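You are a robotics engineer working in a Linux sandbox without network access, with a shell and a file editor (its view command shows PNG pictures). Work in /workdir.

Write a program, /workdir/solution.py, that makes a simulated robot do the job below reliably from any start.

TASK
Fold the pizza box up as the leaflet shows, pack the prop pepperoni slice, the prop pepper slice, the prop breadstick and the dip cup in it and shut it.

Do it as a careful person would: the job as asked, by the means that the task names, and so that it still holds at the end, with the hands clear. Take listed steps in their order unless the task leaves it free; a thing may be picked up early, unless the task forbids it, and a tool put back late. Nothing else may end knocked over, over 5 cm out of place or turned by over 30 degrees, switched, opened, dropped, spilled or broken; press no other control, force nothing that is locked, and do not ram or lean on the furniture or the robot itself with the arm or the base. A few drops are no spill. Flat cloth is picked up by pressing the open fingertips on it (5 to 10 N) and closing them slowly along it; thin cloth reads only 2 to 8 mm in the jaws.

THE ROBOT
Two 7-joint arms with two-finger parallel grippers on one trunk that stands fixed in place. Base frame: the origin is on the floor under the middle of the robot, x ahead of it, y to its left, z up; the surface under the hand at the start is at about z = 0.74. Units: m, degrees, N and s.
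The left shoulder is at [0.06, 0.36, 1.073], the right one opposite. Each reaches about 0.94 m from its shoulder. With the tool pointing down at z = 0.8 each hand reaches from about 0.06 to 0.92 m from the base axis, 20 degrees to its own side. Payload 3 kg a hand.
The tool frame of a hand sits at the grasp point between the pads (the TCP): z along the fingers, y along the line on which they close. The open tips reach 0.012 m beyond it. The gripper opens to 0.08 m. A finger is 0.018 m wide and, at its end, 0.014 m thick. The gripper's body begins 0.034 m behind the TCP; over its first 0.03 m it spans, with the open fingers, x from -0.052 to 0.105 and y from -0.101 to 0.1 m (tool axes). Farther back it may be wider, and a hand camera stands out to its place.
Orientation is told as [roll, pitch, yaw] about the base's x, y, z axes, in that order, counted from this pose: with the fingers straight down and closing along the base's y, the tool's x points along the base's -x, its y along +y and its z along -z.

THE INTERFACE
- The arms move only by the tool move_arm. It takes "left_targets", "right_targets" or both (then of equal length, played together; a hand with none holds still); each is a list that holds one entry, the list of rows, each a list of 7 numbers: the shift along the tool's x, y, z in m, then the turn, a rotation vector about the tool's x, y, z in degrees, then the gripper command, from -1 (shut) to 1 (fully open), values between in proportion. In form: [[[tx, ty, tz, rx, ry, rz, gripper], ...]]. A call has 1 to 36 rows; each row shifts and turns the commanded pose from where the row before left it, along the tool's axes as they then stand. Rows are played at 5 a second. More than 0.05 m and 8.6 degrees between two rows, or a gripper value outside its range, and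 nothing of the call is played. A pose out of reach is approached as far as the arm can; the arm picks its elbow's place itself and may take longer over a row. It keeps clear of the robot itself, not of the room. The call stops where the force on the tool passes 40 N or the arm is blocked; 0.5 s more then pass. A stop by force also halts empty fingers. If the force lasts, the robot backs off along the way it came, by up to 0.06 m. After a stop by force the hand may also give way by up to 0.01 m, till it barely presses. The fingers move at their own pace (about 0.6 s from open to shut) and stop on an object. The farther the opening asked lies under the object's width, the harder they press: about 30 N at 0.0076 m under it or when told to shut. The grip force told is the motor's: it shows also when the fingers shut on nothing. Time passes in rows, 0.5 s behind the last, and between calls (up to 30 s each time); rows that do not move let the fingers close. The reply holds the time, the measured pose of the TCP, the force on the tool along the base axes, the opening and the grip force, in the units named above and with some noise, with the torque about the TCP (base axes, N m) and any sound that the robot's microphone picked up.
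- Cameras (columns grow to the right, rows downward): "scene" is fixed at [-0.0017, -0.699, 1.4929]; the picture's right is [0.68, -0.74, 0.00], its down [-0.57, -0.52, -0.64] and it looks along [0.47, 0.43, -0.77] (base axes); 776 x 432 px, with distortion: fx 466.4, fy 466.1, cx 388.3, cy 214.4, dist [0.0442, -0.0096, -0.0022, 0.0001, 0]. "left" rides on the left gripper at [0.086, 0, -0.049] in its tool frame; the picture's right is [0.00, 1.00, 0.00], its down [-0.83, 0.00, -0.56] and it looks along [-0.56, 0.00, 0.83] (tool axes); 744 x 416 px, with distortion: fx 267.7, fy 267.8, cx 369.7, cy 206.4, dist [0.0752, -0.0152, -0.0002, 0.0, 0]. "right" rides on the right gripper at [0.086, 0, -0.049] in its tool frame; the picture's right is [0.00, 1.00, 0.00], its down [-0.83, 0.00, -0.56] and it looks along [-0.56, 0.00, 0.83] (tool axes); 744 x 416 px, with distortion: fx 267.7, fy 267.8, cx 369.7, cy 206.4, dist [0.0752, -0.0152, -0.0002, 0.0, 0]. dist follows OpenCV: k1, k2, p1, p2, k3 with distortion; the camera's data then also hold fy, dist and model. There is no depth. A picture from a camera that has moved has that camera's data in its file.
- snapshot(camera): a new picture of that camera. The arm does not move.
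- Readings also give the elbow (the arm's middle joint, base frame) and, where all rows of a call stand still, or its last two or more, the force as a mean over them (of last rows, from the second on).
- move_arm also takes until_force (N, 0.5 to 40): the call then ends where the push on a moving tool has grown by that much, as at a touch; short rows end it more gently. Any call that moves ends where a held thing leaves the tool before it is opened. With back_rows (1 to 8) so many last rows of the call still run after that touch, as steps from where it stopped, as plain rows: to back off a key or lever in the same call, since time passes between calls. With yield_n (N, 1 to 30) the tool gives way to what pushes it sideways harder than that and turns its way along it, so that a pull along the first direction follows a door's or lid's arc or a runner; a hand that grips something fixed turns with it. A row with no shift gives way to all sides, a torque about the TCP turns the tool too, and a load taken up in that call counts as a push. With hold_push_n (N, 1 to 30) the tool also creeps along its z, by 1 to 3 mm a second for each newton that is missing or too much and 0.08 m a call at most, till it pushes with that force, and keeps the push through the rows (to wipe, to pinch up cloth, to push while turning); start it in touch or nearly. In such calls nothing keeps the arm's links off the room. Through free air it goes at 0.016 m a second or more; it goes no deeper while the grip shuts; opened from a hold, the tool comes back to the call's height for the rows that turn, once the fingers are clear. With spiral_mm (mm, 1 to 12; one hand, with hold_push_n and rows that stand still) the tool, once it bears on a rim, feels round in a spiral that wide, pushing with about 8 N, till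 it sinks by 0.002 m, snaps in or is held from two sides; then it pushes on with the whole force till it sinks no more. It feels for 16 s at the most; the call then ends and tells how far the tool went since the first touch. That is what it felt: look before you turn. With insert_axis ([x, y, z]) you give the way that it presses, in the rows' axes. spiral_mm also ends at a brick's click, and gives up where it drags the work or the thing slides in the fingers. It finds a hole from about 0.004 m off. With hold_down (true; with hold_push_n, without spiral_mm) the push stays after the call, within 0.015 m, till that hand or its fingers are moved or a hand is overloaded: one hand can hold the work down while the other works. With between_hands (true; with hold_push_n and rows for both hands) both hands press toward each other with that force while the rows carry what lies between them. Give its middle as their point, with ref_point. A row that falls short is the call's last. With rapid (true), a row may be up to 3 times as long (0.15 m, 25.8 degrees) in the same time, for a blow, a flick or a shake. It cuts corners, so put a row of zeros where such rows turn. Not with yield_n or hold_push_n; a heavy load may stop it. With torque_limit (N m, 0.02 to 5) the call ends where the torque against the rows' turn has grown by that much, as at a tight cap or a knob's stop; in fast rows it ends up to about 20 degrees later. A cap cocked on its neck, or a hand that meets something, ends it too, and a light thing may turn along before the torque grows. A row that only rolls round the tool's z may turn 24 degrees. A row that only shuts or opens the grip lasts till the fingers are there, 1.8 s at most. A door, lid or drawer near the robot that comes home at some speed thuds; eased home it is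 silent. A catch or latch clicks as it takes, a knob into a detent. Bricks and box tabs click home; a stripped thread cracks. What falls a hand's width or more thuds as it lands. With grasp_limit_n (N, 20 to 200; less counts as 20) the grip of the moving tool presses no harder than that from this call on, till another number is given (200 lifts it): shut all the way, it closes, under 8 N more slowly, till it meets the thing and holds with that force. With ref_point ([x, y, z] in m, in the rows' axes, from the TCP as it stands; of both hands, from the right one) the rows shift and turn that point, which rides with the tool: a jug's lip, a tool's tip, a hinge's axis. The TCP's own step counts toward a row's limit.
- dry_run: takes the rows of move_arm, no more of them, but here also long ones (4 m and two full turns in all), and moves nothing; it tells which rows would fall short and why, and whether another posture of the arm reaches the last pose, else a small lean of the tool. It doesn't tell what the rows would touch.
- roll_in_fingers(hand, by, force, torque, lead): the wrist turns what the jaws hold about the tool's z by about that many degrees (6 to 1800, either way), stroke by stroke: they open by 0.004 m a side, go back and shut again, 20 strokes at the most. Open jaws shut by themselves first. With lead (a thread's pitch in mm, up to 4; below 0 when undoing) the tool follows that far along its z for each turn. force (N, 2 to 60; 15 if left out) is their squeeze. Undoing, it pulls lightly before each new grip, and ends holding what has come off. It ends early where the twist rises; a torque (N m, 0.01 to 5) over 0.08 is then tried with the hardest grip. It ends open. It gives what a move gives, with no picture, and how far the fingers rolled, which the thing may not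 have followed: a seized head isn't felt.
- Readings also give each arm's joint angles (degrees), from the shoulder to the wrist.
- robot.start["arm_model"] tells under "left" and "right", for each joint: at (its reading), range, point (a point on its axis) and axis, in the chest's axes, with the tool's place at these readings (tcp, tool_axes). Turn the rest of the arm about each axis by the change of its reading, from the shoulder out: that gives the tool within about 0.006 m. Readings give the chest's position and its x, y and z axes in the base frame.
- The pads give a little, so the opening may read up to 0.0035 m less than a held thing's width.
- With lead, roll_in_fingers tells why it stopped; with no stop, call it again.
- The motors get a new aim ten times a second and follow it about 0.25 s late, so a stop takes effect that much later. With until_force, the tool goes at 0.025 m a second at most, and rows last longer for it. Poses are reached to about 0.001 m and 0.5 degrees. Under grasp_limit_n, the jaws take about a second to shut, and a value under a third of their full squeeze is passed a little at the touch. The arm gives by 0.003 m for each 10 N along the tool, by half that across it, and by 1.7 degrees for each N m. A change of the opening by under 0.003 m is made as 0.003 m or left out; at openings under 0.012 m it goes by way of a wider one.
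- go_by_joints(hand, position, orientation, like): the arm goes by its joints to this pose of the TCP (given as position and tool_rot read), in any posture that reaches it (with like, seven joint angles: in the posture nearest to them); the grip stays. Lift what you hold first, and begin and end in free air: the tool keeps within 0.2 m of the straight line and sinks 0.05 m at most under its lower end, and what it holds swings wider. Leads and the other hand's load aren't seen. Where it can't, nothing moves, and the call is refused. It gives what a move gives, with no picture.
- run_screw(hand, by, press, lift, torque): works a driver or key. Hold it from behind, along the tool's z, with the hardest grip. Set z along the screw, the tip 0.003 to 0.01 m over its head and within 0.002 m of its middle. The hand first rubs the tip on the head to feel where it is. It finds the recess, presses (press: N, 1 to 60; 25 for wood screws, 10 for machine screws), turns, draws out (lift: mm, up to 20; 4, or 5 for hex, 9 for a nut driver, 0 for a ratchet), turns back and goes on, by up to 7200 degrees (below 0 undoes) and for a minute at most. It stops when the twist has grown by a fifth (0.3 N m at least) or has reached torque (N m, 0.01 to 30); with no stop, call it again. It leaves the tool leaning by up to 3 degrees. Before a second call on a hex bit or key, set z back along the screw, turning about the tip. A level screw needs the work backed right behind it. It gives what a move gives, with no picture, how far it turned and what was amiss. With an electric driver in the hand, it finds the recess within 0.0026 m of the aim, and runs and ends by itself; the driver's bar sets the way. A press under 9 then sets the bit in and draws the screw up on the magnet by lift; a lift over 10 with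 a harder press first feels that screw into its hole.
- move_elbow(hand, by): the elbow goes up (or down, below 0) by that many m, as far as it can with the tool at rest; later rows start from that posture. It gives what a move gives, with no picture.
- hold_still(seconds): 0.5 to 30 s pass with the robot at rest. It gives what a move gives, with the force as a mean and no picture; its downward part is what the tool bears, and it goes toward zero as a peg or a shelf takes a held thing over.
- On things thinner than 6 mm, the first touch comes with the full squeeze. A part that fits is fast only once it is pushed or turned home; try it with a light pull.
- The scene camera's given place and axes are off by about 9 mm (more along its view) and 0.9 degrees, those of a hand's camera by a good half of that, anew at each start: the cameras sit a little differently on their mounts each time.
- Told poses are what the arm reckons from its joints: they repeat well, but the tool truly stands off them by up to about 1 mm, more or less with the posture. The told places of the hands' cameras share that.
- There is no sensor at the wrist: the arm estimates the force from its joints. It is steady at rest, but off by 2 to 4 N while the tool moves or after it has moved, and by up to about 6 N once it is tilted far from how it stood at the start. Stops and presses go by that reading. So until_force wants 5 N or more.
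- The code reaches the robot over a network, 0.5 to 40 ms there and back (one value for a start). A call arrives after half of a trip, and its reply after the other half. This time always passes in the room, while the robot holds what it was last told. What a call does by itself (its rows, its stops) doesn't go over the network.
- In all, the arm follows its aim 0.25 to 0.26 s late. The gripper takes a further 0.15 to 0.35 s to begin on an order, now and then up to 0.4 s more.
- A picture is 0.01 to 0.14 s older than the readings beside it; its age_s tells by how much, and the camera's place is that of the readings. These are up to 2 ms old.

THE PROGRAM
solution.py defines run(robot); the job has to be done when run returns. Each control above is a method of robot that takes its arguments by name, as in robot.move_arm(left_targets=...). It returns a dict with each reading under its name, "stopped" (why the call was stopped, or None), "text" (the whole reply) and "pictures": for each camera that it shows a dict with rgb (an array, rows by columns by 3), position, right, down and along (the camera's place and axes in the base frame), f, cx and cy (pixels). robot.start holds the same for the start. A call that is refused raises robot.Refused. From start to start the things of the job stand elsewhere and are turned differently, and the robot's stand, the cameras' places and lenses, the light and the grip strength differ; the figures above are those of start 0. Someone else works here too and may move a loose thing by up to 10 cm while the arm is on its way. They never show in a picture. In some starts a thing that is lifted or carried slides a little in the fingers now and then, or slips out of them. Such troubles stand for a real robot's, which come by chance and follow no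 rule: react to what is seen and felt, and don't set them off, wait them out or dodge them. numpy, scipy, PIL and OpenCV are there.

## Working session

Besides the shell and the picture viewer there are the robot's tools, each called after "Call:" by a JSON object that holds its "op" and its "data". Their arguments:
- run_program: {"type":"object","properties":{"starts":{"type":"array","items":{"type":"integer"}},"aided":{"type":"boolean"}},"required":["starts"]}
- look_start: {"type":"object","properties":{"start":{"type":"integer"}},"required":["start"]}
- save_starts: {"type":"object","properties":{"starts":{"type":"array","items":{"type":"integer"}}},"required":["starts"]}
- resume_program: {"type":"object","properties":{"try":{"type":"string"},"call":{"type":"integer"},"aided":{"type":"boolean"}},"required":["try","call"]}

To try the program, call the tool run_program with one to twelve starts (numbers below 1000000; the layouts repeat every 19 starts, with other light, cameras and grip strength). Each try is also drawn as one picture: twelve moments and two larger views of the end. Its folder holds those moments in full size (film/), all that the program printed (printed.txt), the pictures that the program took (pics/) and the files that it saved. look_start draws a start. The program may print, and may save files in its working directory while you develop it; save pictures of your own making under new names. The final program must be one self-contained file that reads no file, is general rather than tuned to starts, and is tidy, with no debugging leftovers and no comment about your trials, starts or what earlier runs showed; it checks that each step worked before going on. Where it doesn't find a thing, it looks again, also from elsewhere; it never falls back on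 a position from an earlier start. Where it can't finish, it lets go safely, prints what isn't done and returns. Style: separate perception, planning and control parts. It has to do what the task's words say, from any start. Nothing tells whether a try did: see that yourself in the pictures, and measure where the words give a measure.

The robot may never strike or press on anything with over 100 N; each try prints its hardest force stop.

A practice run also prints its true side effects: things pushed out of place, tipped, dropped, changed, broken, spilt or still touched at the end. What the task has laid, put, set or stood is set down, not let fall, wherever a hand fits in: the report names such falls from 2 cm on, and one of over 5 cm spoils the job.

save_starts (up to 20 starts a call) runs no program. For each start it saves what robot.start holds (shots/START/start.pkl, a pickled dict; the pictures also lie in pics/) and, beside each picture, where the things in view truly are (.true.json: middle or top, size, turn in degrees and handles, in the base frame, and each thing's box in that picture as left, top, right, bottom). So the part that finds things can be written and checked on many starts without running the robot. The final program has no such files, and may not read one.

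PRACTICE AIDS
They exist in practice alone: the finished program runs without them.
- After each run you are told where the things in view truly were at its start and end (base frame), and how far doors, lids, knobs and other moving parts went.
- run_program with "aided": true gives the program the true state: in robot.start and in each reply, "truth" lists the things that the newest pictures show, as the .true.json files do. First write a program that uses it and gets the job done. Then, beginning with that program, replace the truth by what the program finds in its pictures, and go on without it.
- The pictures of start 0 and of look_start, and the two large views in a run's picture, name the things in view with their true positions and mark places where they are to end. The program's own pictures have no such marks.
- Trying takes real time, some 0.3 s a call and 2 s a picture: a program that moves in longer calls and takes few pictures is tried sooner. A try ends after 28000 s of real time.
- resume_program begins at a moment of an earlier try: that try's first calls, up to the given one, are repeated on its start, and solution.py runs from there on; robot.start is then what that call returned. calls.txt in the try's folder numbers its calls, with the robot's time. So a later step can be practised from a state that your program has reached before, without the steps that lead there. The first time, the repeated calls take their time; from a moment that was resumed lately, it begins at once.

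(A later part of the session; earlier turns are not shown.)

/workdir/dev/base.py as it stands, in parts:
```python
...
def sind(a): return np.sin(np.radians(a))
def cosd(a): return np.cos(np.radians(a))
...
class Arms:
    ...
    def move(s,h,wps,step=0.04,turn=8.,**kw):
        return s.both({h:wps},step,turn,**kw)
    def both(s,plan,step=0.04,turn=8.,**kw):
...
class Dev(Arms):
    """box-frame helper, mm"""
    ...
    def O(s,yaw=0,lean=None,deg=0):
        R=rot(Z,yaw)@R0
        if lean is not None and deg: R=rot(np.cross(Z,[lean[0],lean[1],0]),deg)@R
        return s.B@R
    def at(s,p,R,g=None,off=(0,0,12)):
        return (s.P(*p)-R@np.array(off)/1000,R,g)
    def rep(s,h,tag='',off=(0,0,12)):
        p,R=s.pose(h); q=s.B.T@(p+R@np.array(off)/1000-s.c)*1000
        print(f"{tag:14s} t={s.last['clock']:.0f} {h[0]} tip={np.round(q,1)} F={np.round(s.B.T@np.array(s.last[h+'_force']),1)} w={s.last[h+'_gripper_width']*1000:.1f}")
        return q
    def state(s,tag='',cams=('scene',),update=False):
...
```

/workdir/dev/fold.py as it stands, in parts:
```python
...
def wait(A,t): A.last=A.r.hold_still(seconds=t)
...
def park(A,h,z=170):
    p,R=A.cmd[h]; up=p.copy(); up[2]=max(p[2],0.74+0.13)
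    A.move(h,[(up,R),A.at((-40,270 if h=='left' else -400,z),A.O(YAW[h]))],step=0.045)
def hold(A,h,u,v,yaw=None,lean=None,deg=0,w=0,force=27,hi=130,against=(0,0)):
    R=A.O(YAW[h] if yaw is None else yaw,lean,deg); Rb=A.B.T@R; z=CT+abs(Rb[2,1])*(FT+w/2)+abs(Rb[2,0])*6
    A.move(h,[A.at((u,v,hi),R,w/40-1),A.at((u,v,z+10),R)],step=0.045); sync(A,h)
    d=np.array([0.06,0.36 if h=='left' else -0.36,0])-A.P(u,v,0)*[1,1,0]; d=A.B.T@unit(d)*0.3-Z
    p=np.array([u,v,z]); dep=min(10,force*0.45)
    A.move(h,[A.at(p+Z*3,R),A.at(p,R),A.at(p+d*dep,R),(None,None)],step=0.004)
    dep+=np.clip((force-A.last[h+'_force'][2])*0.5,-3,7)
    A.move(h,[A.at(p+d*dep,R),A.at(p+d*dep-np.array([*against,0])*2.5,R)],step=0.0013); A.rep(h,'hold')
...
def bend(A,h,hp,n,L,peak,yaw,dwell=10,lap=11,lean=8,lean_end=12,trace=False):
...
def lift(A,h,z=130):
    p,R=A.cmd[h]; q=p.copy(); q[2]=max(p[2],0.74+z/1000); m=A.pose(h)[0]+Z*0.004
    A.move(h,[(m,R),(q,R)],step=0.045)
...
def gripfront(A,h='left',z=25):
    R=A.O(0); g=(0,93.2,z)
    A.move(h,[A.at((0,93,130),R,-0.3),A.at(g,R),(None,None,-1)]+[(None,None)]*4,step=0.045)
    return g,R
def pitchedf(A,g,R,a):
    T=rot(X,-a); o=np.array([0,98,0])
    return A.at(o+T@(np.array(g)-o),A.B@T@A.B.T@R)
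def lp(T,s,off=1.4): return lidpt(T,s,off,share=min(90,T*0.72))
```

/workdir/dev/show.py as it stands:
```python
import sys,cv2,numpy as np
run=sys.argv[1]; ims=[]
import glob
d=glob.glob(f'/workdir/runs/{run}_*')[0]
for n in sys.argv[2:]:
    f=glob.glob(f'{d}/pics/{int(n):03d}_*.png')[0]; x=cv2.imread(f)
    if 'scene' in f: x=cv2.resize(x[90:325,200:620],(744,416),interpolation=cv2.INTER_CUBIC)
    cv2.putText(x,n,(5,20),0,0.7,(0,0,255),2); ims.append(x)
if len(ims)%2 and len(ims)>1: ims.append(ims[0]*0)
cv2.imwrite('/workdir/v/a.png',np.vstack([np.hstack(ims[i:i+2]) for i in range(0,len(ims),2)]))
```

Call:
{"op": "resume_program", "data": {"try": "052_start4", "call": 316, "aided": true}}

```text
start 4: the program ran to its end; ended at 527 s after 28 calls; force stops 0; side effects: pizza lid is still touched; picture: runs/053_start4/film.png
truly, at the start (base frame, m): pizza box middle [0.577, -0.093, 0.741], turned 178.0 degrees; prop pepperoni slice middle [0.571, 0.389, 0.751], turned 32.0 degrees; pizza box inside top [0.577, -0.095, 0.743], turned 178.0 degrees; prop pepper slice middle [0.692, 0.187, 0.751], turned -151.0 degrees; prop breadstick middle [0.502, 0.203, 0.751], turned -101.0 degrees; dip cup middle [0.365, 0.243, 0.753], turned 131.0 degrees; pizza box right side middle [0.46, -0.09, 0.741], turned to 0.0 degrees (shut 90.0, open 0.0); pizza box right back ear middle [0.457, -0.211, 0.741], turned to 0.0 degrees (shut 90.0, open 0.0); pizza box back wall middle [0.574, -0.215, 0.741], turned to -0.0 degrees (shut 90.0, open 0.0); pizza box right front ear middle [0.463, 0.033, 0.741], turned to -0.0 degrees (shut 90.0, open 0.0); pizza box front wall middle [0.58, 0.029, 0.741], turned to -0.0 degrees (shut 90.0, open 0.0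); pizza box right lid wing middle [0.463, -0.333, 0.741], turned to 0.0 degrees (shut 90.0, open 0.0); pizza box left side middle [0.694, -0.096, 0.741], turned to 0.0 degrees (shut 90.0, open 0.0); pizza box lid middle [0.57, -0.332, 0.741], turned to 0.0 degrees (shut 90.0, open 0.0); pizza box left back ear middle [0.691, -0.218, 0.741], turned to 0.0 degrees (shut 90.0, open 0.0); pizza box wall top middle [0.581, 0.058, 0.741], turned to -0.0 degrees (shut 90.0, open 0.0)
truly, at the end (base frame, m): pizza box middle [0.48, 0.175, 0.741], turned -178.0 degrees; prop pepper slice middle [0.692, 0.187, 0.751], turned -151.0 degrees; prop breadstick middle [0.493, 0.287, 0.751], turned -88.0 degrees; dip cup middle [0.362, 0.247, 0.753], turned 138.0 degrees; pizza box wall top middle [0.477, 0.269, 0.793], turned to 83.8 degrees (shut 90.0, open 0.0); pizza box back wall middle [0.484, 0.079, 0.767], turned to 90.5 degrees (shut 90.0, open 0.0); pizza box inner wall middle [0.477, 0.265, 0.768], turned to 95.4 degrees (shut 90.0, open 0.0); pizza box front wall middle [0.477, 0.272, 0.767], turned to 89.5 degrees (shut 90.0, open 0.0); pizza box lid middle [0.482, 0.134, 0.866], turned to 36.1 degrees (shut 90.0, open 0.0); pizza box left back ear middle [0.547, 0.084, 0.767], turned to 90.0 degrees (shut 90.0, open 0.0); pizza box right back ear middle [0.421, 0.08, 0.767], turned to 90.0 degrees (shut 90.0, open 0.0); pizza box left lid wing middle [0.576, 0.154, 0.858], turned to 68.3 degrees (shut 90.0, open 0.0); pizza box left side middle [0.572, 0.178, 0.767], turned to 89.0 degrees (shut 90.0, open 0.0); pizza box right lid wing middle [0.387, 0.147, 0.858], turned to 68.5 degrees (shut 90.0, open 0.0); pizza box right side middle [0.389, 0.172, 0.767],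 turned to 89.4 degrees (shut 90.0, open 0.0); leaflet middle [0.891, -0.099, 0.873], turned -89.0 degrees
truly, parts that move: pizza box right side turns from 90 (shut) to 0 (open) degrees: 0 at the start, 0 to 89.5 on the way, 89.4 at the end; pizza box right back ear turns from 90 (shut) to 0 (open) degrees: 0 at the start, 0 to 90 on the way, 90 at the end; pizza box back wall turns from 90 (shut) to 0 (open) degrees: -0 at the start, -2.8 to 90.5 on the way, 90.5 at the end; pizza box right front ear turns from 90 (shut) to 0 (open) degrees: -0 at the start, -0 to -0 on the way, -0 at the end; pizza box front wall turns from 90 (shut) to 0 (open) degrees: -0 at the start, -0 to 89.6 on the way, 89.5 at the end; pizza box right lid wing turns from 90 (shut) to 0 (open) degrees: 0 at the start, 0 to 68.6 on the way, 68.5 at the end; pizza box left side turns from 90 (shut) to 0 (open) degrees: 0 at the start, 0 to 89 on the way, 89 at the end; pizza box lid turns from 90 (shut) to 0 (open) degrees: 0 at the start, -1.5 to 46.5 on the way, 36.1 at the end
   [] Back=42 Front=90 Inner=95 FarBE=90 FarFE=90 FarW=68 FarS=89 Lid=16 Flap=79 NearBE=88 NearW=68 NearS=89 Top=86
   [130] Front=90 Inner=96 FarFE=90 FarW=68 FarS=89 Lid=36 Flap=73 NearW=68 NearS=89 Top=84 | moved 0.3 3.4 -0.3
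   [140] Back=79 Front=90 Inner=95 FarBE=90 FarFE=90 FarW=68 FarS=89 Lid=46 Flap=69 NearBE=89 NearW=68 Top=84 | moved -12.7 56.3 -0.8
               t=519 r tip=[ -0.    4.1 143.7] F=[-0.6  0.3  2. ] w=60.0
   [150] Back=90 Front=90 Inner=95 FarBE=90 FarFE=90 FarW=68 FarS=89 Lid=36 Flap=69 NearBE=90 NearW=68 Top=84 | moved -12.6 74.2 0.2
               t=520 r tip=[  0.   18.1 123.5] F=[-0.6  0.   0.4] w=60.0
   [156] Back=90 Front=90 Inner=95 FarBE=90 FarFE=90 FarW=68 FarS=89 Lid=36 Flap=69 NearBE=90 NearW=68 Top=84 | moved -13.0 89.4 0.1
               t=522 r tip=[  0.1  25.1 110.4] F=[-1.  -0.7  0.7] w=60.0
   [162] Back=90 Front=90 Inner=95 FarBE=90 FarFE=90 FarW=68 FarS=89 Lid=36 Flap=69 NearBE=90 NearW=68 Top=84 | moved -11.3 105.5 0.0
               t=523 r tip=[-0.1 30.4 96.5] F=[-0.3 -1.1  1.3] w=60.0
   [166] Back=90 Front=90 Inner=95 FarBE=90 FarFE=90 FarW=68 FarS=89 Lid=36 Flap=69 NearBE=90 NearW=68 Top=84 | moved -11.0 114.4 0.1
               t=524 r tip=[ 0.  33.2 87.1] F=[-0.7 -0.1  1.7] w=60.0
   [170] Back=90 Front=90 Inner=95 FarBE=90 FarFE=90 FarW=68 FarS=89 Lid=36 Flap=69 NearBE=90 NearW=68 Top=84 | moved -10.7 123.8 0.1
               t=525 r tip=[-0.7 35.5 77.5] F=[-0.9 -1.1  2.4] w=60.0
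   [174] Back=90 Front=90 Inner=95 FarBE=90 FarFE=90 FarW=68 FarS=89 Lid=36 Flap=69 NearBE=90 NearW=68 Top=84 | moved -10.5 132.3 0.1
               t=526 r tip=[-0.4 36.8 68.5] F=[-1.2 -1.1  2.9] w=60.0
```

```bash
cd /workdir && cat > dev/e9.py <<'E'
def run(robot):
    A=Dev(robot); A.state(); A.grip['left']=-1
    h='right'
    def K(v,z,ln,off=-9): return A.at((0,v,z),A.O(90,(0,-1),ln),0.5,off=(off,0,10.5))
    def Lq(v,z,ln=30): return A.at((0,v,z),A.O(-90,(0,1),ln),0.5,off=(-8,0,10.5))
    A.move('left',[(None,None,-0.3),(None,None),(None,None),A.at((0,93,100),A.O(0)),Lq(120,90),Lq(108,30),Lq(99.5,28)])
    A.move(h,[K(*lp(55,140),30)]+[K(*lp(T,140),ln) for T,ln in ((75,25),(90,20),(100,15),(110,10),(120,5),(130,0))],step=0.015); A.state('130',update=False)
    for T in (140,146,152,158):
        A.move(h,[K(*lp(T,140),0,-6)],step=0.005); A.state(f'{T}',update=False); A.rep(h)
    wait(A,0.5)
E
cat dev/base.py dev/fold.py dev/e9.py > solution.py; sed -i "s/out=' '.join(f\"{SH\[n\]}={x:.0f}\" for n,x in sorted(ang.items()) if abs(x)>1.5)/old=getattr(s,'shown',{}); ch={n:x for n,x in ang.items() if abs(x-old.get(n,0))>1.5}; s.shown={**old,**ch}; out=' '.join(f\"{SH[n]}={x:.0f}\" for n,x in sorted(ch.items()))/" dev/base.py; cat dev/base.py dev/fold.py dev/e9.py > solution.py; grep -n "shown" dev/base.py | cut -c1-80
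```

```text
117:    old=getattr(s,'shown',{}); ch={n:x for n,x in ang.items() if abs(x-old.g
```

Call:
{"op": "resume_program", "data": {"try": "052_start4", "call": 316, "aided": true}}

```text
start 4: the program ran to its end; ended at 525 s after 19 calls; force stops 3, the hardest at 48 N; side effects: pizza front is still touched; pizza lid is still touched; picture: runs/054_start4/film.png
truly, at the start (base frame, m): pizza box middle [0.577, -0.093, 0.741], turned 178.0 degrees; prop pepperoni slice middle [0.571, 0.389, 0.751], turned 32.0 degrees; pizza box inside top [0.577, -0.095, 0.743], turned 178.0 degrees; prop pepper slice middle [0.692, 0.187, 0.751], turned -151.0 degrees; prop breadstick middle [0.502, 0.203, 0.751], turned -101.0 degrees; dip cup middle [0.365, 0.243, 0.753], turned 131.0 degrees; pizza box right side middle [0.46, -0.09, 0.741], turned to 0.0 degrees (shut 90.0, open 0.0); pizza box right back ear middle [0.457, -0.211, 0.741], turned to 0.0 degrees (shut 90.0, open 0.0); pizza box back wall middle [0.574, -0.215, 0.741], turned to -0.0 degrees (shut 90.0, open 0.0); pizza box right front ear middle [0.463, 0.033, 0.741], turned to -0.0 degrees (shut 90.0, open 0.0); pizza box front wall middle [0.58, 0.029, 0.741], turned to -0.0 degrees (shut 90.0, open 0.0); pizza box right lid wing middle [0.463, -0.333, 0.741], turned to 0.0 degrees (shut 90.0, open 0.0); pizza box left side middle [0.694, -0.096, 0.741], turned to 0.0 degrees (shut 90.0, open 0.0); pizza box lid middle [0.57, -0.332, 0.741], turned to 0.0 degrees (shut 90.0, open 0.0); pizza box left back ear middle [0.691, -0.218, 0.741], turned to 0.0 degrees (shut 90.0, open 0.0); pizza box wall top middle [0.581, 0.058, 0.741], turned to -0.0 degrees (shut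 90.0, open 0.0)
truly, at the end (base frame, m): pizza box middle [0.502, 0.056, 0.743], turned -178.0 degrees; prop pepper slice middle [0.692, 0.187, 0.751], turned -151.0 degrees; prop breadstick middle [0.502, 0.191, 0.751], turned -99.0 degrees; dip cup middle [0.365, 0.243, 0.753], turned 131.0 degrees; pizza box front wall middle [0.498, 0.153, 0.767], turned to 89.8 degrees (shut 90.0, open 0.0); pizza box wall top middle [0.498, 0.15, 0.794], turned to 72.0 degrees (shut 90.0, open 0.0); pizza box lid middle [0.503, 0.032, 0.855], turned to 47.8 degrees (shut 90.0, open 0.0); pizza box left lid wing middle [0.603, 0.048, 0.846], turned to 46.5 degrees (shut 90.0, open 0.0); pizza box right lid wing middle [0.402, 0.039, 0.846], turned to 46.5 degrees (shut 90.0, open 0.0); pizza box right side middle [0.41, 0.053, 0.769], turned to 88.1 degrees (shut 90.0, open 0.0); pizza box left side middle [0.594, 0.06, 0.769], turned to 88.1 degrees (shut 90.0, open 0.0); pizza box back wall middle [0.506, -0.039, 0.771], turned to 91.0 degrees (shut 90.0, open 0.0); pizza box right back ear middle [0.441, -0.032, 0.771], turned to 104.6 degrees (shut 90.0, open 0.0); leaflet middle [0.891, -0.099, 0.873], turned -89.0 degrees
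truly, parts that move: pizza box right side turns from 90 (shut) to 0 (open) degrees: 0 at the start, 0 to 89.4 on the way, 88.1 at the end; pizza box right back ear turns from 90 (shut) to 0 (open) degrees: 0 at the start, 0 to 104.6 on the way, 104.6 at the end; pizza box back wall turns from 90 (shut) to 0 (open) degrees: -0 at the start, -0 to 91.1 on the way, 91 at the end; pizza box right front ear turns from 90 (shut) to 0 (open) degrees: -0 at the start, -0 to -0 on the way, -0 at the end; pizza box front wall turns from 90 (shut) to 0 (open) degrees: -0 at the start, -0 to 90.1 on the way, 89.8 at the end; pizza box right lid wing turns from 90 (shut) to 0 (open) degrees: 0 at the start, 0 to 68.5 on the way, 46.5 at the end; pizza box left side turns from 90 (shut) to 0 (open) degrees: 0 at the start, 0 to 89 on the way, 88.1 at the end; pizza box lid turns from 90 (shut) to 0 (open) degrees: 0 at the start, 0 to 47.8 on the way, 47.8 at the end
   [] Back=42 Front=90 Inner=95 FarBE=90 FarW=68 FarS=89 Lid=16 Flap=79 NearW=68 Top=86
   [130] Back=90 Lid=40 NearS=89 | moved -0.2 0.4 0.0
   [140] FarW=63 Lid=42 NearW=63 Top=81 | moved 1.6 8.5 0.7 tilt 5
               t=519 r tip=[  3.   -0.7 156.6] F=[ -4.3 -20.1  28.8] w=59.8
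   !! ['right'] stopped in row 2 (right hand): the force on the tool passed its limit at 45 N (the readings are from after the stop); the commanded pose is now the measured one
   [146] FarW=60 NearW=60 Top=78 | moved 3.4 9.2 0.8 tilt 5
               t=520 r tip=[  4.3   0.  156.2] F=[-0.4 -1.8  3.4] w=60.2
   !! ['right'] stopped in row 6 (right hand): the force on the tool passed its limit at 48 N (the readings are from after the stop); the commanded pose is now the measured one
   [152] FarW=55 Lid=44 NearW=55 Top=75 | moved 5.3 12.7 0.9 tilt 4
               t=522 r tip=[  6.4   5.4 151.9] F=[ 1.2 -3.1  3.5] w=60.2
   !! ['right'] stopped in row 7 (right hand): the force on the tool passed its limit at 43 N (the readings are from after the stop); the commanded pose is now the measured one
   [158] FarW=47 Lid=48 NearW=47 Top=72 | moved 7.5 14.3 0.7 tilt 1
               t=524 r tip=[  8.9   9.7 141.9] F=[ 0.7 -3.9  3. ] w=60.0
```

```bash
cd /workdir
cat > dev/e8.py <<'E'
def run(robot):
    try: go(robot)
    except SystemExit as e: print(e)
def go(robot):
    A=Dev(robot); A.state()
    hold(A,'right',-54,-255,yaw=0,w=80,against=(-1,0))
    bend(A,'left',(86.9,-212),(-1,0),42,166,-90,lean=1,trace=True)
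    lift(A,'right'); A.state('far'); park(A,'right')
    hold(A,'left',55,-245,yaw=-180,lean=(0,1),deg=24,w=16,against=(1,0))
    bend(A,'right',(-86.9,-284),(1,0),42,166,90,trace=True)
    lift(A,'left'); A.state('near'); wait(A,0.5)
    h='right'
    def K(v,z,ln,off=-9): return A.at((0,v,z),A.O(90,(0,-1),ln),0.5,off=(off,0,10.5))
    def Lq(v,z,ln=30): return A.at((0,v,z),A.O(-90,(0,1),ln),0.5,off=(-8,0,10.5))
    A.move(h,[K(-380,130,25)],step=0.045)
    g,Rg=gripfront(A)
    A.move('left',[pitchedf(A,g,Rg,a) for a in (3,6,9,12,15)]); A.state('pitched',update=False)
    A.move(h,[K(-360,22,28),K(-322,22,28)])
    A.move('left',[pitchedf(A,g,Rg,a) for a in (12,9,6,3,1,0)]); A.state('lowered',update=False)
    w=[]
    for T in (15,25,35,45,55,65):
        p=lp(T,184); w.append(K(p[0]+12*sind(28),p[1]-12*cosd(28),28))
    A.move(h,w,step=0.015); A.state('65',update=False)
    A.move(h,[K(*lp(T,165),ln) for T,ln in ((75,25),(90,20))],step=0.015); A.state('90',update=False)
    A.move('left',[(None,None,-0.3),(None,None),(None,None),A.at((0,93,100),A.O(0)),Lq(120,90),Lq(108,30),Lq(99.5,28)])
    A.move(h,[K(*lp(T,150),ln) for T,ln in ((100,15),(110,10),(120,5),(130,0))],step=0.015); A.state('130',update=False)
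    for T in (140,146,152,158):
        A.move(h,[K(*lp(T,140),0,-6)],step=0.005); A.state(f'{T}',update=False); A.rep(h)
        if A.last['stopped']: break
    wait(A,0.5)
E
cat dev/base.py dev/fold.py dev/e8.py > solution.py
```

```text
(no output)
```

Call:
{"op": "resume_program", "data": {"try": "051_start4", "call": 280, "aided": true}}

```text
start 4: the program ran to its end; ended at 537 s after 58 calls; force stops 0; side effects: none; picture: runs/055_start4/film.png
truly, at the start (base frame, m): pizza box middle [0.577, -0.093, 0.741], turned 178.0 degrees; prop pepperoni slice middle [0.571, 0.389, 0.751], turned 32.0 degrees; pizza box inside top [0.577, -0.095, 0.743], turned 178.0 degrees; prop pepper slice middle [0.692, 0.187, 0.751], turned -151.0 degrees; prop breadstick middle [0.502, 0.203, 0.751], turned -101.0 degrees; dip cup middle [0.365, 0.243, 0.753], turned 131.0 degrees; pizza box right side middle [0.46, -0.09, 0.741], turned to 0.0 degrees (shut 90.0, open 0.0); pizza box right back ear middle [0.457, -0.211, 0.741], turned to 0.0 degrees (shut 90.0, open 0.0); pizza box back wall middle [0.574, -0.215, 0.741], turned to -0.0 degrees (shut 90.0, open 0.0); pizza box right front ear middle [0.463, 0.033, 0.741], turned to -0.0 degrees (shut 90.0, open 0.0); pizza box front wall middle [0.58, 0.029, 0.741], turned to -0.0 degrees (shut 90.0, open 0.0); pizza box right lid wing middle [0.463, -0.333, 0.741], turned to 0.0 degrees (shut 90.0, open 0.0); pizza box left side middle [0.694, -0.096, 0.741], turned to 0.0 degrees (shut 90.0, open 0.0); pizza box lid middle [0.57, -0.332, 0.741], turned to 0.0 degrees (shut 90.0, open 0.0); pizza box left back ear middle [0.691, -0.218, 0.741], turned to 0.0 degrees (shut 90.0, open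 0.0); pizza box wall top middle [0.581, 0.058, 0.741], turned to -0.0 degrees (shut 90.0, open 0.0)
truly, at the end (base frame, m): pizza box middle [0.494, 0.155, 0.741], turned -178.0 degrees; pizza box inside top [0.494, 0.153, 0.743], turned -178.0 degrees; prop pepper slice middle [0.692, 0.187, 0.751], turned -151.0 degrees; dip cup middle [0.365, 0.243, 0.753], turned 131.0 degrees; pizza box inner wall middle [0.491, 0.244, 0.768], turned to 93.8 degrees (shut 90.0, open 0.0); pizza box right side middle [0.402, 0.152, 0.767], turned to 89.4 degrees (shut 90.0, open 0.0); pizza box left side middle [0.585, 0.157, 0.767], turned to 89.1 degrees (shut 90.0, open 0.0); pizza box right back ear middle [0.433, 0.059, 0.767], turned to 87.7 degrees (shut 90.0, open 0.0); pizza box left back ear middle [0.559, 0.063, 0.767], turned to 88.8 degrees (shut 90.0, open 0.0); pizza box back wall middle [0.497, 0.034, 0.75], turned to 19.4 degrees (shut 90.0, open 0.0); pizza box left front ear middle [0.554, 0.25, 0.767], turned to 89.6 degrees (shut 90.0, open 0.0); pizza box lid middle [0.5, -0.076, 0.789], turned to -0.0 degrees (shut 90.0, open 0.0); pizza box right lid wing middle [0.416, -0.075, 0.809], turned to 98.8 degrees (shut 90.0, open 0.0); pizza box left lid wing middle [0.585, -0.071, 0.809], turned to 95.9 degrees (shut 90.0, open 0.0); pizza box lid flap middle [0.502, -0.159, 0.84], turned to 79.7 degrees (shut 90.0, open 0.0); leaflet middle [0.891, -0.099, 0.873], turned -89.0 degrees
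truly, parts that move: pizza box right side turns from 90 (shut) to 0 (open) degrees: 0 at the start, 0 to 89.5 on the way, 89.4 at the end; pizza box right back ear turns from 90 (shut) to 0 (open) degrees: 0 at the start, 0 to 87.8 on the way, 87.7 at the end; pizza box back wall turns from 90 (shut) to 0 (open) degrees: -0 at the start, -2.8 to 19.4 on the way, 19.4 at the end; pizza box right front ear turns from 90 (shut) to 0 (open) degrees: -0 at the start, -0 to -0 on the way, -0 at the end; pizza box front wall turns from 90 (shut) to 0 (open) degrees: -0 at the start, -0 to 90.4 on the way, 89.5 at the end; pizza box right lid wing turns from 90 (shut) to 0 (open) degrees: 0 at the start, 0 to 165.7 on the way, 98.8 at the end; pizza box left side turns from 90 (shut) to 0 (open) degrees: 0 at the start, 0 to 89.1 on the way, 89.1 at the end; pizza box lid turns from 90 (shut) to 0 (open) degrees: 0 at the start, -1.5 to 14.6 on the way, -0 at the end
   [] FarBE=89 FarFE=90 FarW=23 FarS=89 Flap=80 NearBE=88 NearW=69 NearS=90
hold           t=451 r tip=[ -53.7 -254.8    2.6] F=[-8.3 -1.5 29.5] w=80.0
peak           t=466 l tip=[  72.8 -212.6   10.7] F=[-2.8  0.4  6.7] w=0.0
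   [peak] Inner=93 FarW=161 | moved 0.2 0.1 0.1
   [far] FarW=96 | moved 0.1 0.2 0.1
hold           t=481 l tip=[  54.7 -243.8   11. ] F=[ 4.7 -6.3 23.2] w=14.6
peak           t=497 r tip=[ -73.9 -284.1    7.3] F=[-4.1  0.1  3.4] w=0.0
   [peak] NearW=166 | moved -1.4 1.0 -0.1
   [near] NearW=99 Top=86 | moved -1.9 2.1 -0.0
   [pitched] Back=-3 Front=90 | moved 0.6 9.5 0.1 tilt 14
   [lowered] Lid=11 | moved 1.5 1.1 0.8 tilt 1
   [65] Lid=15 | moved 1.4 0.9 0.7 tilt 1
   [90]  | moved 1.4 0.9 0.7 tilt 1
   [130] Back=19 Lid=-0 | moved 2.9 110.1 0.2
   [140]  | moved 2.9 110.1 0.2
               t=532 r tip=[  0.5   3.8 140.4] F=[-0.4 -0.8 -0.5] w=60.3
   [146]  | moved 2.9 110.1 0.2
               t=533 r tip=[ -0.5  12.6 129.1] F=[-0.2 -0.6  1.2] w=60.3
   [152]  | moved 2.9 110.1 0.2
               t=535 r tip=[ -0.1  20.3 116.8] F=[-0.3  0.1 -0.4] w=60.3
   [158]  | moved 2.9 110.1 0.2
               t=536 r tip=[ -0.3  26.8 102.7] F=[-1.2 -0.9  2. ] w=60.3
```

```bash
cd /workdir && grep -n hold_still runs/055_start4/calls.txt | tail -3; cat > dev/e9.py <<'E'
def run(robot):
    A=Dev(robot); A.state()
    h='right'
    def K(v,z,ln,off=-9): return A.at((0,v,z),A.O(90,(0,-1),ln),0.5,off=(off,0,10.5))
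    def Lq(v,z,ln=30): return A.at((0,v,z),A.O(-90,(0,1),ln),0.5,off=(-8,0,10.5))
    A.move(h,[K(-380,130,55)],step=0.045)
    g,Rg=gripfront(A)
    A.move('left',[pitchedf(A,g,Rg,a) for a in (3,6,9,12,15,17)]); A.state('pitched',update=False)
    A.move(h,[K(-350,62,55),K(-300,62,55)])
    A.move('left',[pitchedf(A,g,Rg,a) for a in (12,9,6,3,1,0)]); A.state('lowered',update=False)
    A.move(h,[K(*lp(T,160),ln) for T,ln in ((25,55),(35,55),(45,50),(55,42),(65,35))],step=0.015); A.state('65',update=False)
    A.move(h,[K(*lp(T,155),ln) for T,ln in ((75,28),(90,20))],step=0.015); A.state('90',update=False)
    A.move('left',[(None,None,-0.3),(None,None),(None,None),A.at((0,93,100),A.O(0)),Lq(120,90),Lq(108,30),Lq(99.5,28)])
    A.move(h,[K(*lp(T,150),ln) for T,ln in ((100,15),(110,10),(120,5),(130,0))],step=0.015); A.state('130',update=False)
    for T in (140,146,152,158):
        A.move(h,[K(*lp(T,140),0,-6)],step=0.005); A.state(f'{T}',update=False); A.rep(h)
        if A.last['stopped']: break
    wait(A,0.5)
E
cat dev/base.py dev/fold.py dev/e9.py > solution.py
```

```text
299:299 497.4 s hold_still
306:306 502.3 s hold_still
338:338 537.0 s hold_still
```

Call:
{"op": "resume_program", "data": {"try": "055_start4", "call": 306, "aided": true}}

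```text
start 4: the program ran to its end; ended at 537 s after 34 calls; force stops 0; side effects: pizza front is still touched; pizza lid is still touched; pizza flap is still touched; picture: runs/056_start4/film.png
truly, at the start (base frame, m): pizza box middle [0.577, -0.093, 0.741], turned 178.0 degrees; prop pepperoni slice middle [0.571, 0.389, 0.751], turned 32.0 degrees; pizza box inside top [0.577, -0.095, 0.743], turned 178.0 degrees; prop pepper slice middle [0.692, 0.187, 0.751], turned -151.0 degrees; prop breadstick middle [0.502, 0.203, 0.751], turned -101.0 degrees; dip cup middle [0.365, 0.243, 0.753], turned 131.0 degrees; pizza box right side middle [0.46, -0.09, 0.741], turned to 0.0 degrees (shut 90.0, open 0.0); pizza box right back ear middle [0.457, -0.211, 0.741], turned to 0.0 degrees (shut 90.0, open 0.0); pizza box back wall middle [0.574, -0.215, 0.741], turned to -0.0 degrees (shut 90.0, open 0.0); pizza box right front ear middle [0.463, 0.033, 0.741], turned to -0.0 degrees (shut 90.0, open 0.0); pizza box front wall middle [0.58, 0.029, 0.741], turned to -0.0 degrees (shut 90.0, open 0.0); pizza box right lid wing middle [0.463, -0.333, 0.741], turned to 0.0 degrees (shut 90.0, open 0.0); pizza box left side middle [0.694, -0.096, 0.741], turned to 0.0 degrees (shut 90.0, open 0.0); pizza box lid middle [0.57, -0.332, 0.741], turned to 0.0 degrees (shut 90.0, open 0.0); pizza box left back ear middle [0.691, -0.218, 0.741], turned to 0.0 degrees (shut 90.0, open 0.0); pizza box wall top middle [0.581, 0.058, 0.741], turned to -0.0 degrees (shut 90.0, open 0.0)
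truly, at the end (base frame, m): pizza box middle [0.492, 0.156, 0.741], turned -179.0 degrees; pizza box inside top [0.492, 0.154, 0.743], turned -179.0 degrees; prop pepper slice middle [0.692, 0.187, 0.751], turned -151.0 degrees; dip cup middle [0.365, 0.243, 0.753], turned 131.0 degrees; pizza box lid middle [0.494, 0.081, 0.844], turned to 89.6 degrees (shut 90.0, open 0.0); pizza box right lid wing middle [0.414, 0.095, 0.835], turned to 111.2 degrees (shut 90.0, open 0.0); pizza box inner wall middle [0.49, 0.246, 0.768], turned to 94.0 degrees (shut 90.0, open 0.0); pizza box left lid wing middle [0.574, 0.1, 0.835], turned to 108.9 degrees (shut 90.0, open 0.0); pizza box right side middle [0.401, 0.154, 0.767], turned to 91.5 degrees (shut 90.0, open 0.0); pizza box left side middle [0.583, 0.158, 0.767], turned to 91.5 degrees (shut 90.0, open 0.0); pizza box right back ear middle [0.418, 0.085, 0.767], turned to 147.6 degrees (shut 90.0, open 0.0); pizza box back wall middle [0.495, 0.04, 0.758], turned to 41.2 degrees (shut 90.0, open 0.0); pizza box left back ear middle [0.571, 0.09, 0.767], turned to 151.1 degrees (shut 90.0, open 0.0); leaflet middle [0.891, -0.099, 0.873], turned -89.0 degrees
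truly, parts that move: pizza box right side turns from 90 (shut) to 0 (open) degrees: 0 at the start, 0 to 91.5 on the way, 91.5 at the end; pizza box right back ear turns from 90 (shut) to 0 (open) degrees: 0 at the start, 0 to 147.6 on the way, 147.6 at the end; pizza box back wall turns from 90 (shut) to 0 (open) degrees: -0 at the start, -2.8 to 52.5 on the way, 41.2 at the end; pizza box right front ear turns from 90 (shut) to 0 (open) degrees: -0 at the start, -0 to -0 on the way, -0 at the end; pizza box front wall turns from 90 (shut) to 0 (open) degrees: -0 at the start, -0 to 90.4 on the way, 89.5 at the end; pizza box right lid wing turns from 90 (shut) to 0 (open) degrees: 0 at the start, 0 to 165.7 on the way, 111.2 at the end; pizza box left side turns from 90 (shut) to 0 (open) degrees: 0 at the start, 0 to 91.5 on the way, 91.5 at the end; pizza box lid turns from 90 (shut) to 0 (open) degrees: 0 at the start, -1.5 to 98.1 on the way, 89.6 at the end
   [] FarBE=89 FarW=96 FarS=89 Flap=80 NearBE=88 NearW=99 NearS=89 Top=86
   [pitched] Back=-3 Front=90 Inner=94 FarFE=90 | moved 0.5 10.4 0.1 tilt 16
   [lowered] Lid=9 | moved 0.4 1.0 0.2 tilt 1
   [65] Lid=13 | moved 0.5 0.6 0.3 tilt 2
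   [90] Lid=12 | moved 0.4 0.8 0.1 tilt 1
   [130] Back=52 Lid=46 Flap=82 | moved 1.6 110.1 0.1
   [140] Back=33 Lid=79 | moved 1.6 110.1 0.1
               t=532 r tip=[ -0.4   4.4 142.6] F=[-0.6 -1.   3.4] w=60.3
   [146] Back=37 FarBE=113 NearBE=109 | moved 1.6 110.3 0.2
               t=534 r tip=[  1.6  13.  140. ] F=[-1.9 -4.9 21.1] w=60.3
   [152] Back=26 FarBE=141 FarW=110 FarS=92 Lid=98 NearBE=138 NearW=112 NearS=92 | moved 1.7 110.5 0.1
               t=535 r tip=[ -0.1  21.  118.4] F=[-0.  -1.2  4.1] w=60.3
   [158] Back=41 FarBE=151 Lid=90 NearBE=148 | moved 1.8 111.4 -0.0
               t=536 r tip=[  0.4  25.3 104.6] F=[-1.4 -4.   4.1] w=60.3
```

```bash
cd /workdir && ls runs/056_start4/pics | tail -44 | grep png | tr '\n' ' '; tail -34 runs/056_start4/calls.txt | tr '\n' ';'
```

```text
356_scene.png 357_left.png 361_scene.png 362_left.png 365_scene.png 366_left.png 368_scene.png 369_left.png 371_scene.png 372_left.png 375_scene.png 376_left.png 378_scene.png 379_left.png 381_scene.png 382_left.png 384_scene.png 385_left.png 387_scene.png 388_left.png 307 502.4 s snapshot;308 502.4 s snapshot;309 504.5 s move_arm;310 512.2 s move_arm;311 514.0 s move_arm;312 514.0 s snapshot;313 514.0 s snapshot;314 515.4 s move_arm;315 517.1 s move_arm;316 517.2 s snapshot;317 517.2 s snapshot;318 520.7 s move_arm;319 520.8 s snapshot;320 520.8 s snapshot;321 522.8 s move_arm;322 522.8 s snapshot;323 522.9 s snapshot;324 527.8 s move_arm;325 530.5 s move_arm;326 530.6 s snapshot;327 530.6 s snapshot;328 532.4 s move_arm;329 532.4 s snapshot;330 532.5 s snapshot;331 533.6 s move_arm;332 533.7 s snapshot;333 533.7 s snapshot;334 534.9 s move_arm;335 534.9 s snapshot;336 535.0 s snapshot;337 536.1 s move_arm;338 536.1 s snapshot;339 536.2 s snapshot;340 537.2 s hold_still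;
```

```bash
cd /workdir && python3 dev/show.py 056 361 362 365 366 368 369
```

```text
(no output)
```

View /workdir/v/a.png

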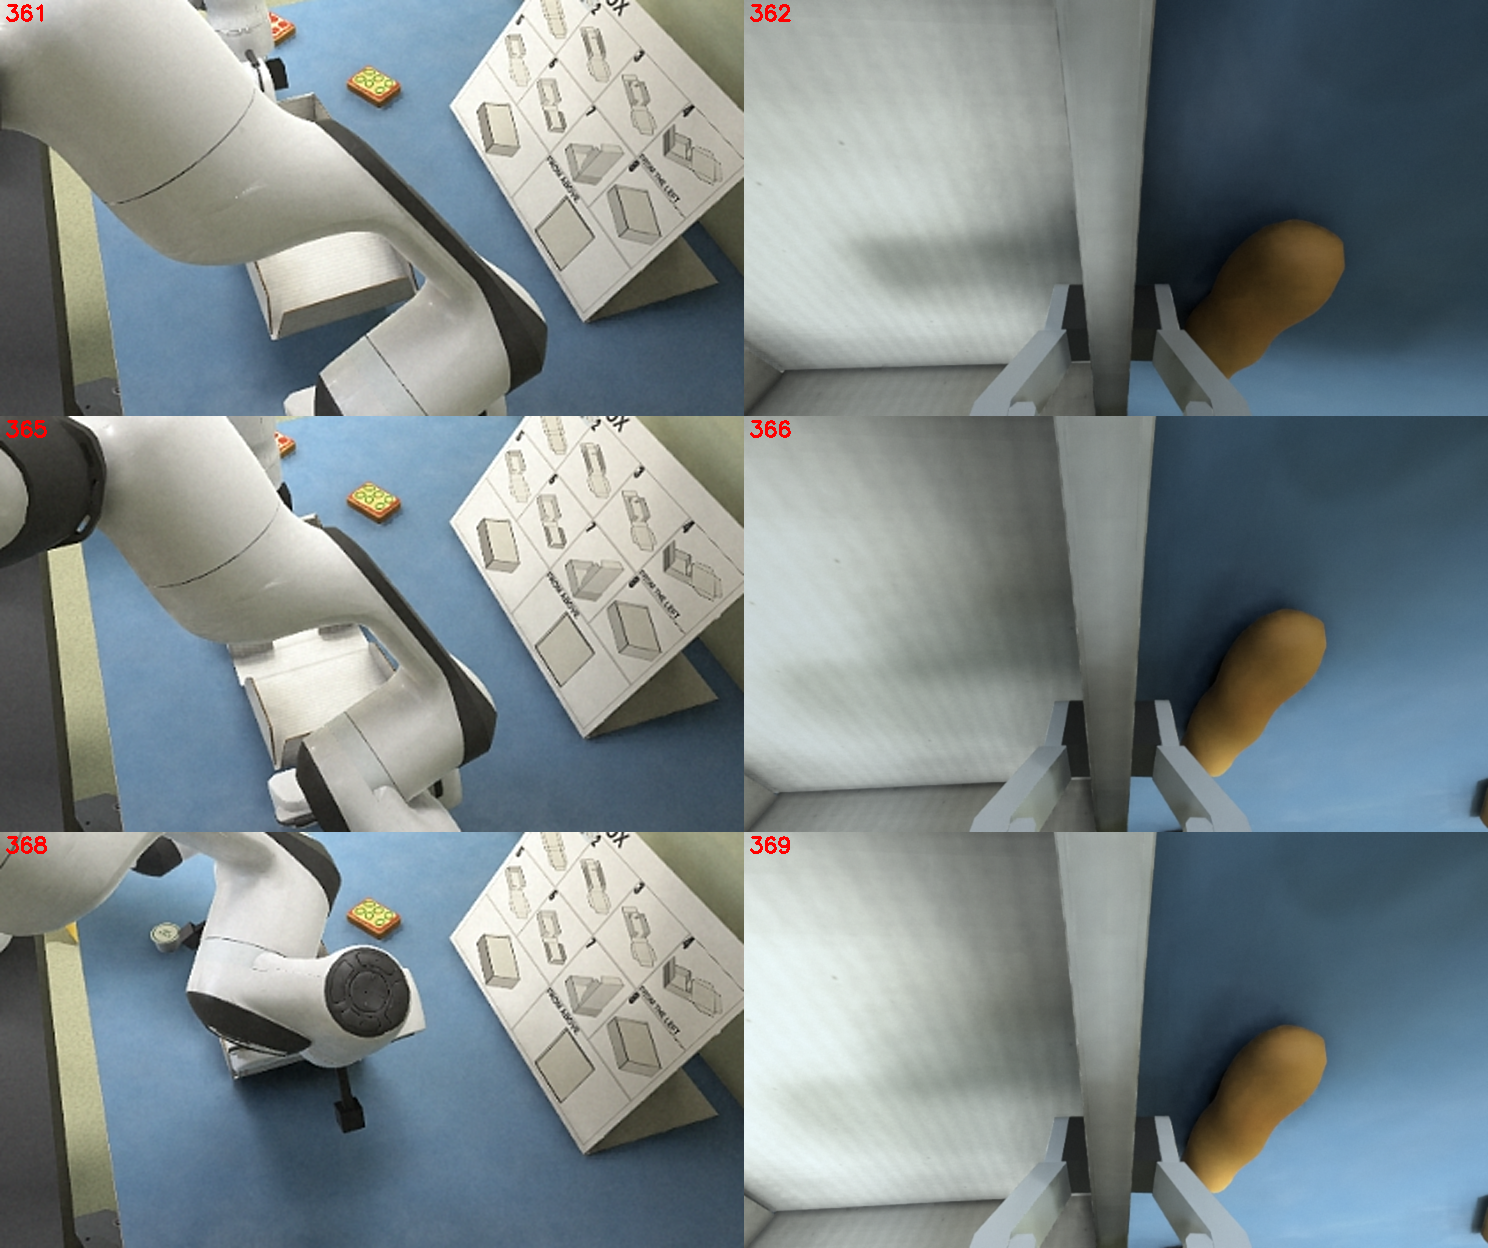

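```bash
cd /workdir
cat > dev/e9.py <<'E'
def run(robot):
    A=Dev(robot); A.state(); A.grip['left']=-1
    h='right'
    def K(v,z,ln,off=-9): return A.at((0,v,z),A.O(90,(0,-1),ln),0.5,off=(off,0,10.5))
    def Lq(v,z,ln=30): return A.at((0,v,z),A.O(-90,(0,1),ln),0.5,off=(-8,0,10.5))
    A.move(h,[K(*lp(T,150),ln) for T,ln in ((100,15),(110,10),(118,5))],step=0.015); A.state('118',update=False); wait(A,10)
    A.move(h,[K(*lp(T,150),ln) for T,ln in ((100,15),(90,20),(70,30),(50,45),(40,50))],step=0.02); A.state('rest')
    A.move('left',[(None,None,-0.3),(None,None),(None,None),A.at((0,93,100),A.O(0)),Lq(120,90),Lq(108,30),Lq(99.5,28)])
    A.move(h,[K(*lp(T,150),ln) for T,ln in ((50,45),(70,30),(90,20),(100,15),(110,10),(120,5),(130,0))],step=0.015); A.state('130',update=False)
    for T in (140,146,152,158):
        A.move(h,[K(*lp(T,140),0,-6)],step=0.005); A.state(f'{T}',update=False); A.rep(h)
        if A.last['stopped']: break
    wait(A,0.5)
E
cat dev/base.py dev/fold.py dev/e9.py > solution.py
```

```text
(no output)
```

Call:
{"op": "resume_program", "data": {"try": "056_start4", "call": 321, "aided": true}}

```text
start 4: the program ran to its end; ended at 557 s after 26 calls; force stops 0; side effects: pizza lid is still touched; pizza flap is still touched; picture: runs/057_start4/film.png
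truly, at the start (base frame, m): pizza box middle [0.577, -0.093, 0.741], turned 178.0 degrees; prop pepperoni slice middle [0.571, 0.389, 0.751], turned 32.0 degrees; pizza box inside top [0.577, -0.095, 0.743], turned 178.0 degrees; prop pepper slice middle [0.692, 0.187, 0.751], turned -151.0 degrees; prop breadstick middle [0.502, 0.203, 0.751], turned -101.0 degrees; dip cup middle [0.365, 0.243, 0.753], turned 131.0 degrees; pizza box right side middle [0.46, -0.09, 0.741], turned to 0.0 degrees (shut 90.0, open 0.0); pizza box right back ear middle [0.457, -0.211, 0.741], turned to 0.0 degrees (shut 90.0, open 0.0); pizza box back wall middle [0.574, -0.215, 0.741], turned to -0.0 degrees (shut 90.0, open 0.0); pizza box right front ear middle [0.463, 0.033, 0.741], turned to -0.0 degrees (shut 90.0, open 0.0); pizza box front wall middle [0.58, 0.029, 0.741], turned to -0.0 degrees (shut 90.0, open 0.0); pizza box right lid wing middle [0.463, -0.333, 0.741], turned to 0.0 degrees (shut 90.0, open 0.0); pizza box left side middle [0.694, -0.096, 0.741], turned to 0.0 degrees (shut 90.0, open 0.0); pizza box lid middle [0.57, -0.332, 0.741], turned to 0.0 degrees (shut 90.0, open 0.0); pizza box left back ear middle [0.691, -0.218, 0.741], turned to 0.0 degrees (shut 90.0, open 0.0); pizza box wall top middle [0.581, 0.058, 0.741], turned to -0.0 degrees (shut 90.0, open 0.0)
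truly, at the end (base frame, m): pizza box middle [0.496, 0.047, 0.741], turned -178.0 degrees; prop pepper slice middle [0.692, 0.187, 0.751], turned -151.0 degrees; prop breadstick middle [0.502, 0.19, 0.751], turned -100.0 degrees; dip cup middle [0.365, 0.243, 0.753], turned 131.0 degrees; pizza box front wall middle [0.492, 0.144, 0.767], turned to 89.5 degrees (shut 90.0, open 0.0); pizza box inner wall middle [0.492, 0.137, 0.768], turned to 93.6 degrees (shut 90.0, open 0.0); pizza box wall top middle [0.492, 0.14, 0.793], turned to 85.5 degrees (shut 90.0, open 0.0); pizza box lid middle [0.496, 0.034, 0.831], turned to 64.7 degrees (shut 90.0, open 0.0); pizza box lid flap middle [0.493, 0.131, 0.854], turned to 71.9 degrees (shut 90.0, open 0.0); pizza box right lid wing middle [0.412, 0.042, 0.814], turned to 98.8 degrees (shut 90.0, open 0.0); pizza box left lid wing middle [0.581, 0.049, 0.814], turned to 96.0 degrees (shut 90.0, open 0.0); pizza box right side middle [0.404, 0.044, 0.767], turned to 89.4 degrees (shut 90.0, open 0.0); pizza box back wall middle [0.499, -0.049, 0.767], turned to 90.5 degrees (shut 90.0, open 0.0); leaflet middle [0.891, -0.099, 0.873], turned -89.0 degrees
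truly, parts that move: pizza box right side turns from 90 (shut) to 0 (open) degrees: 0 at the start, 0 to 89.4 on the way, 89.4 at the end; pizza box right back ear turns from 90 (shut) to 0 (open) degrees: 0 at the start, 0 to 90 on the way, 90 at the end; pizza box back wall turns from 90 (shut) to 0 (open) degrees: -0 at the start, -2.8 to 90.5 on the way, 90.5 at the end; pizza box right front ear turns from 90 (shut) to 0 (open) degrees: -0 at the start, -0 to -0 on the way, -0 at the end; pizza box front wall turns from 90 (shut) to 0 (open) degrees: -0 at the start, -0 to 90.2 on the way, 89.5 at the end; pizza box right lid wing turns from 90 (shut) to 0 (open) degrees: 0 at the start, 0 to 99 on the way, 98.8 at the end; pizza box left side turns from 90 (shut) to 0 (open) degrees: 0 at the start, 0 to 89.1 on the way, 89 at the end; pizza box lid turns from 90 (shut) to 0 (open) degrees: 0 at the start, -1.5 to 64.7 on the way, 64.7 at the end
   [] Back=74 Front=90 Inner=94 FarBE=89 FarW=96 FarS=89 Lid=12 Flap=80 NearBE=88 NearW=99 NearS=89 Top=87 tilt 1
   [118] Back=90 Lid=26 | moved -0.1 -0.2 0.0 tilt 1
   [rest] Back=40 Lid=11 | moved 0.1 -0.9 0.1
   [130] Back=90 Lid=40 | moved 0.1 0.1 0.2
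   [140] Lid=51 | moved 0.1 -0.4 0.3
               t=552 r tip=[ -1.6   3.3 141.9] F=[-0.3 -0.8  1.6] w=60.3
   [146] Lid=56 | moved 0.3 0.0 0.2
               t=553 r tip=[ -1.4  11.5 130.3] F=[-0.4 -1.9  1.1] w=60.3
   [152] Lid=62 | moved 0.6 0.2 0.4
               t=555 r tip=[ -1.2  19.5 118.3] F=[-0.5 -3.2  3.6] w=60.3
   [158] Lid=65 Flap=72 | moved 1.8 1.8 0.4
               t=556 r tip=[  0.1  24.2 112.3] F=[ -5.1 -13.6  20.1] w=60.3
```

```bash
cd /workdir
grep -n "" runs/057_start4/calls.txt | sed -n '322,336p' | tr '\n' ';'
cat > dev/e10.py <<'E'
def run(robot):
    A=Dev(robot); A.state(); A.grip['left']=-1
    h='right'
    def K(v,z,ln,off=-9): return A.at((0,v,z),A.O(90,(0,-1),ln),0.5,off=(off,0,10.5))
    def Lq(v,z,ln=45): return A.at((0,v,z),A.O(-90,(0,1),ln),0.5,off=(-8,0,10.5))
    A.move('left',[(None,None,-0.3),(None,None),(None,None),A.at((0,93,100),A.O(0)),Lq(120,90),Lq(108,48),Lq(99.5,46)])
    A.move(h,[K(*lp(T,150),ln) for T,ln in ((50,45),(70,30),(90,20),(100,15),(110,10),(120,5),(130,0))],step=0.015); A.state('130',update=False)
    RT=lambda T:K(*lp(T,125),0,-6)
    A.move(h,[RT(T) for T in (140,146,152,158)],step=0.005); A.state(f'158',update=False); A.rep(h)
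    A.move('left',[Lq(112,52),Lq(112,90),Lq(82,90)],step=0.008); A.state('tuck',update=False); A.rep('left')
    for T,v,z in ((161,82.5,80),(164,83.5,71),(167,85,69),(170,87,69)):
        A.both({h:[RT(T)],'left':[Lq(v,z)]},step=0.005); A.state(f'{T}',update=False); A.rep(h)
    A.move('left',[Lq(115,75),Lq(170,75)]); A.state('out',update=False)
    for T in (175,179,182):
        A.move(h,[RT(T)],step=0.003); A.state(f'{T}',update=False); A.rep(h)
    wait(A,10)
    A.move(h,[RT(178),RT(170),K(20,150,0)],step=0.01); A.state('rest'); wait(A,10); A.state('rest'); wait(A,0.5)
E
cat dev/base.py dev/fold.py dev/e10.py > solution.py
```

```text
322:322 522.8 s snapshot;323:323 522.9 s snapshot;324:324 525.8 s move_arm;325:325 525.8 s snapshot;326:326 525.9 s snapshot;327:327 536.4 s hold_still;328:328 539.9 s move_arm;329:329 540.0 s snapshot;330:330 540.0 s snapshot;331:331 545.0 s move_arm;332:332 550.3 s move_arm;333:333 550.4 s snapshot;334:334 550.4 s snapshot;335:335 552.1 s move_arm;336:336 552.2 s snapshot;
```

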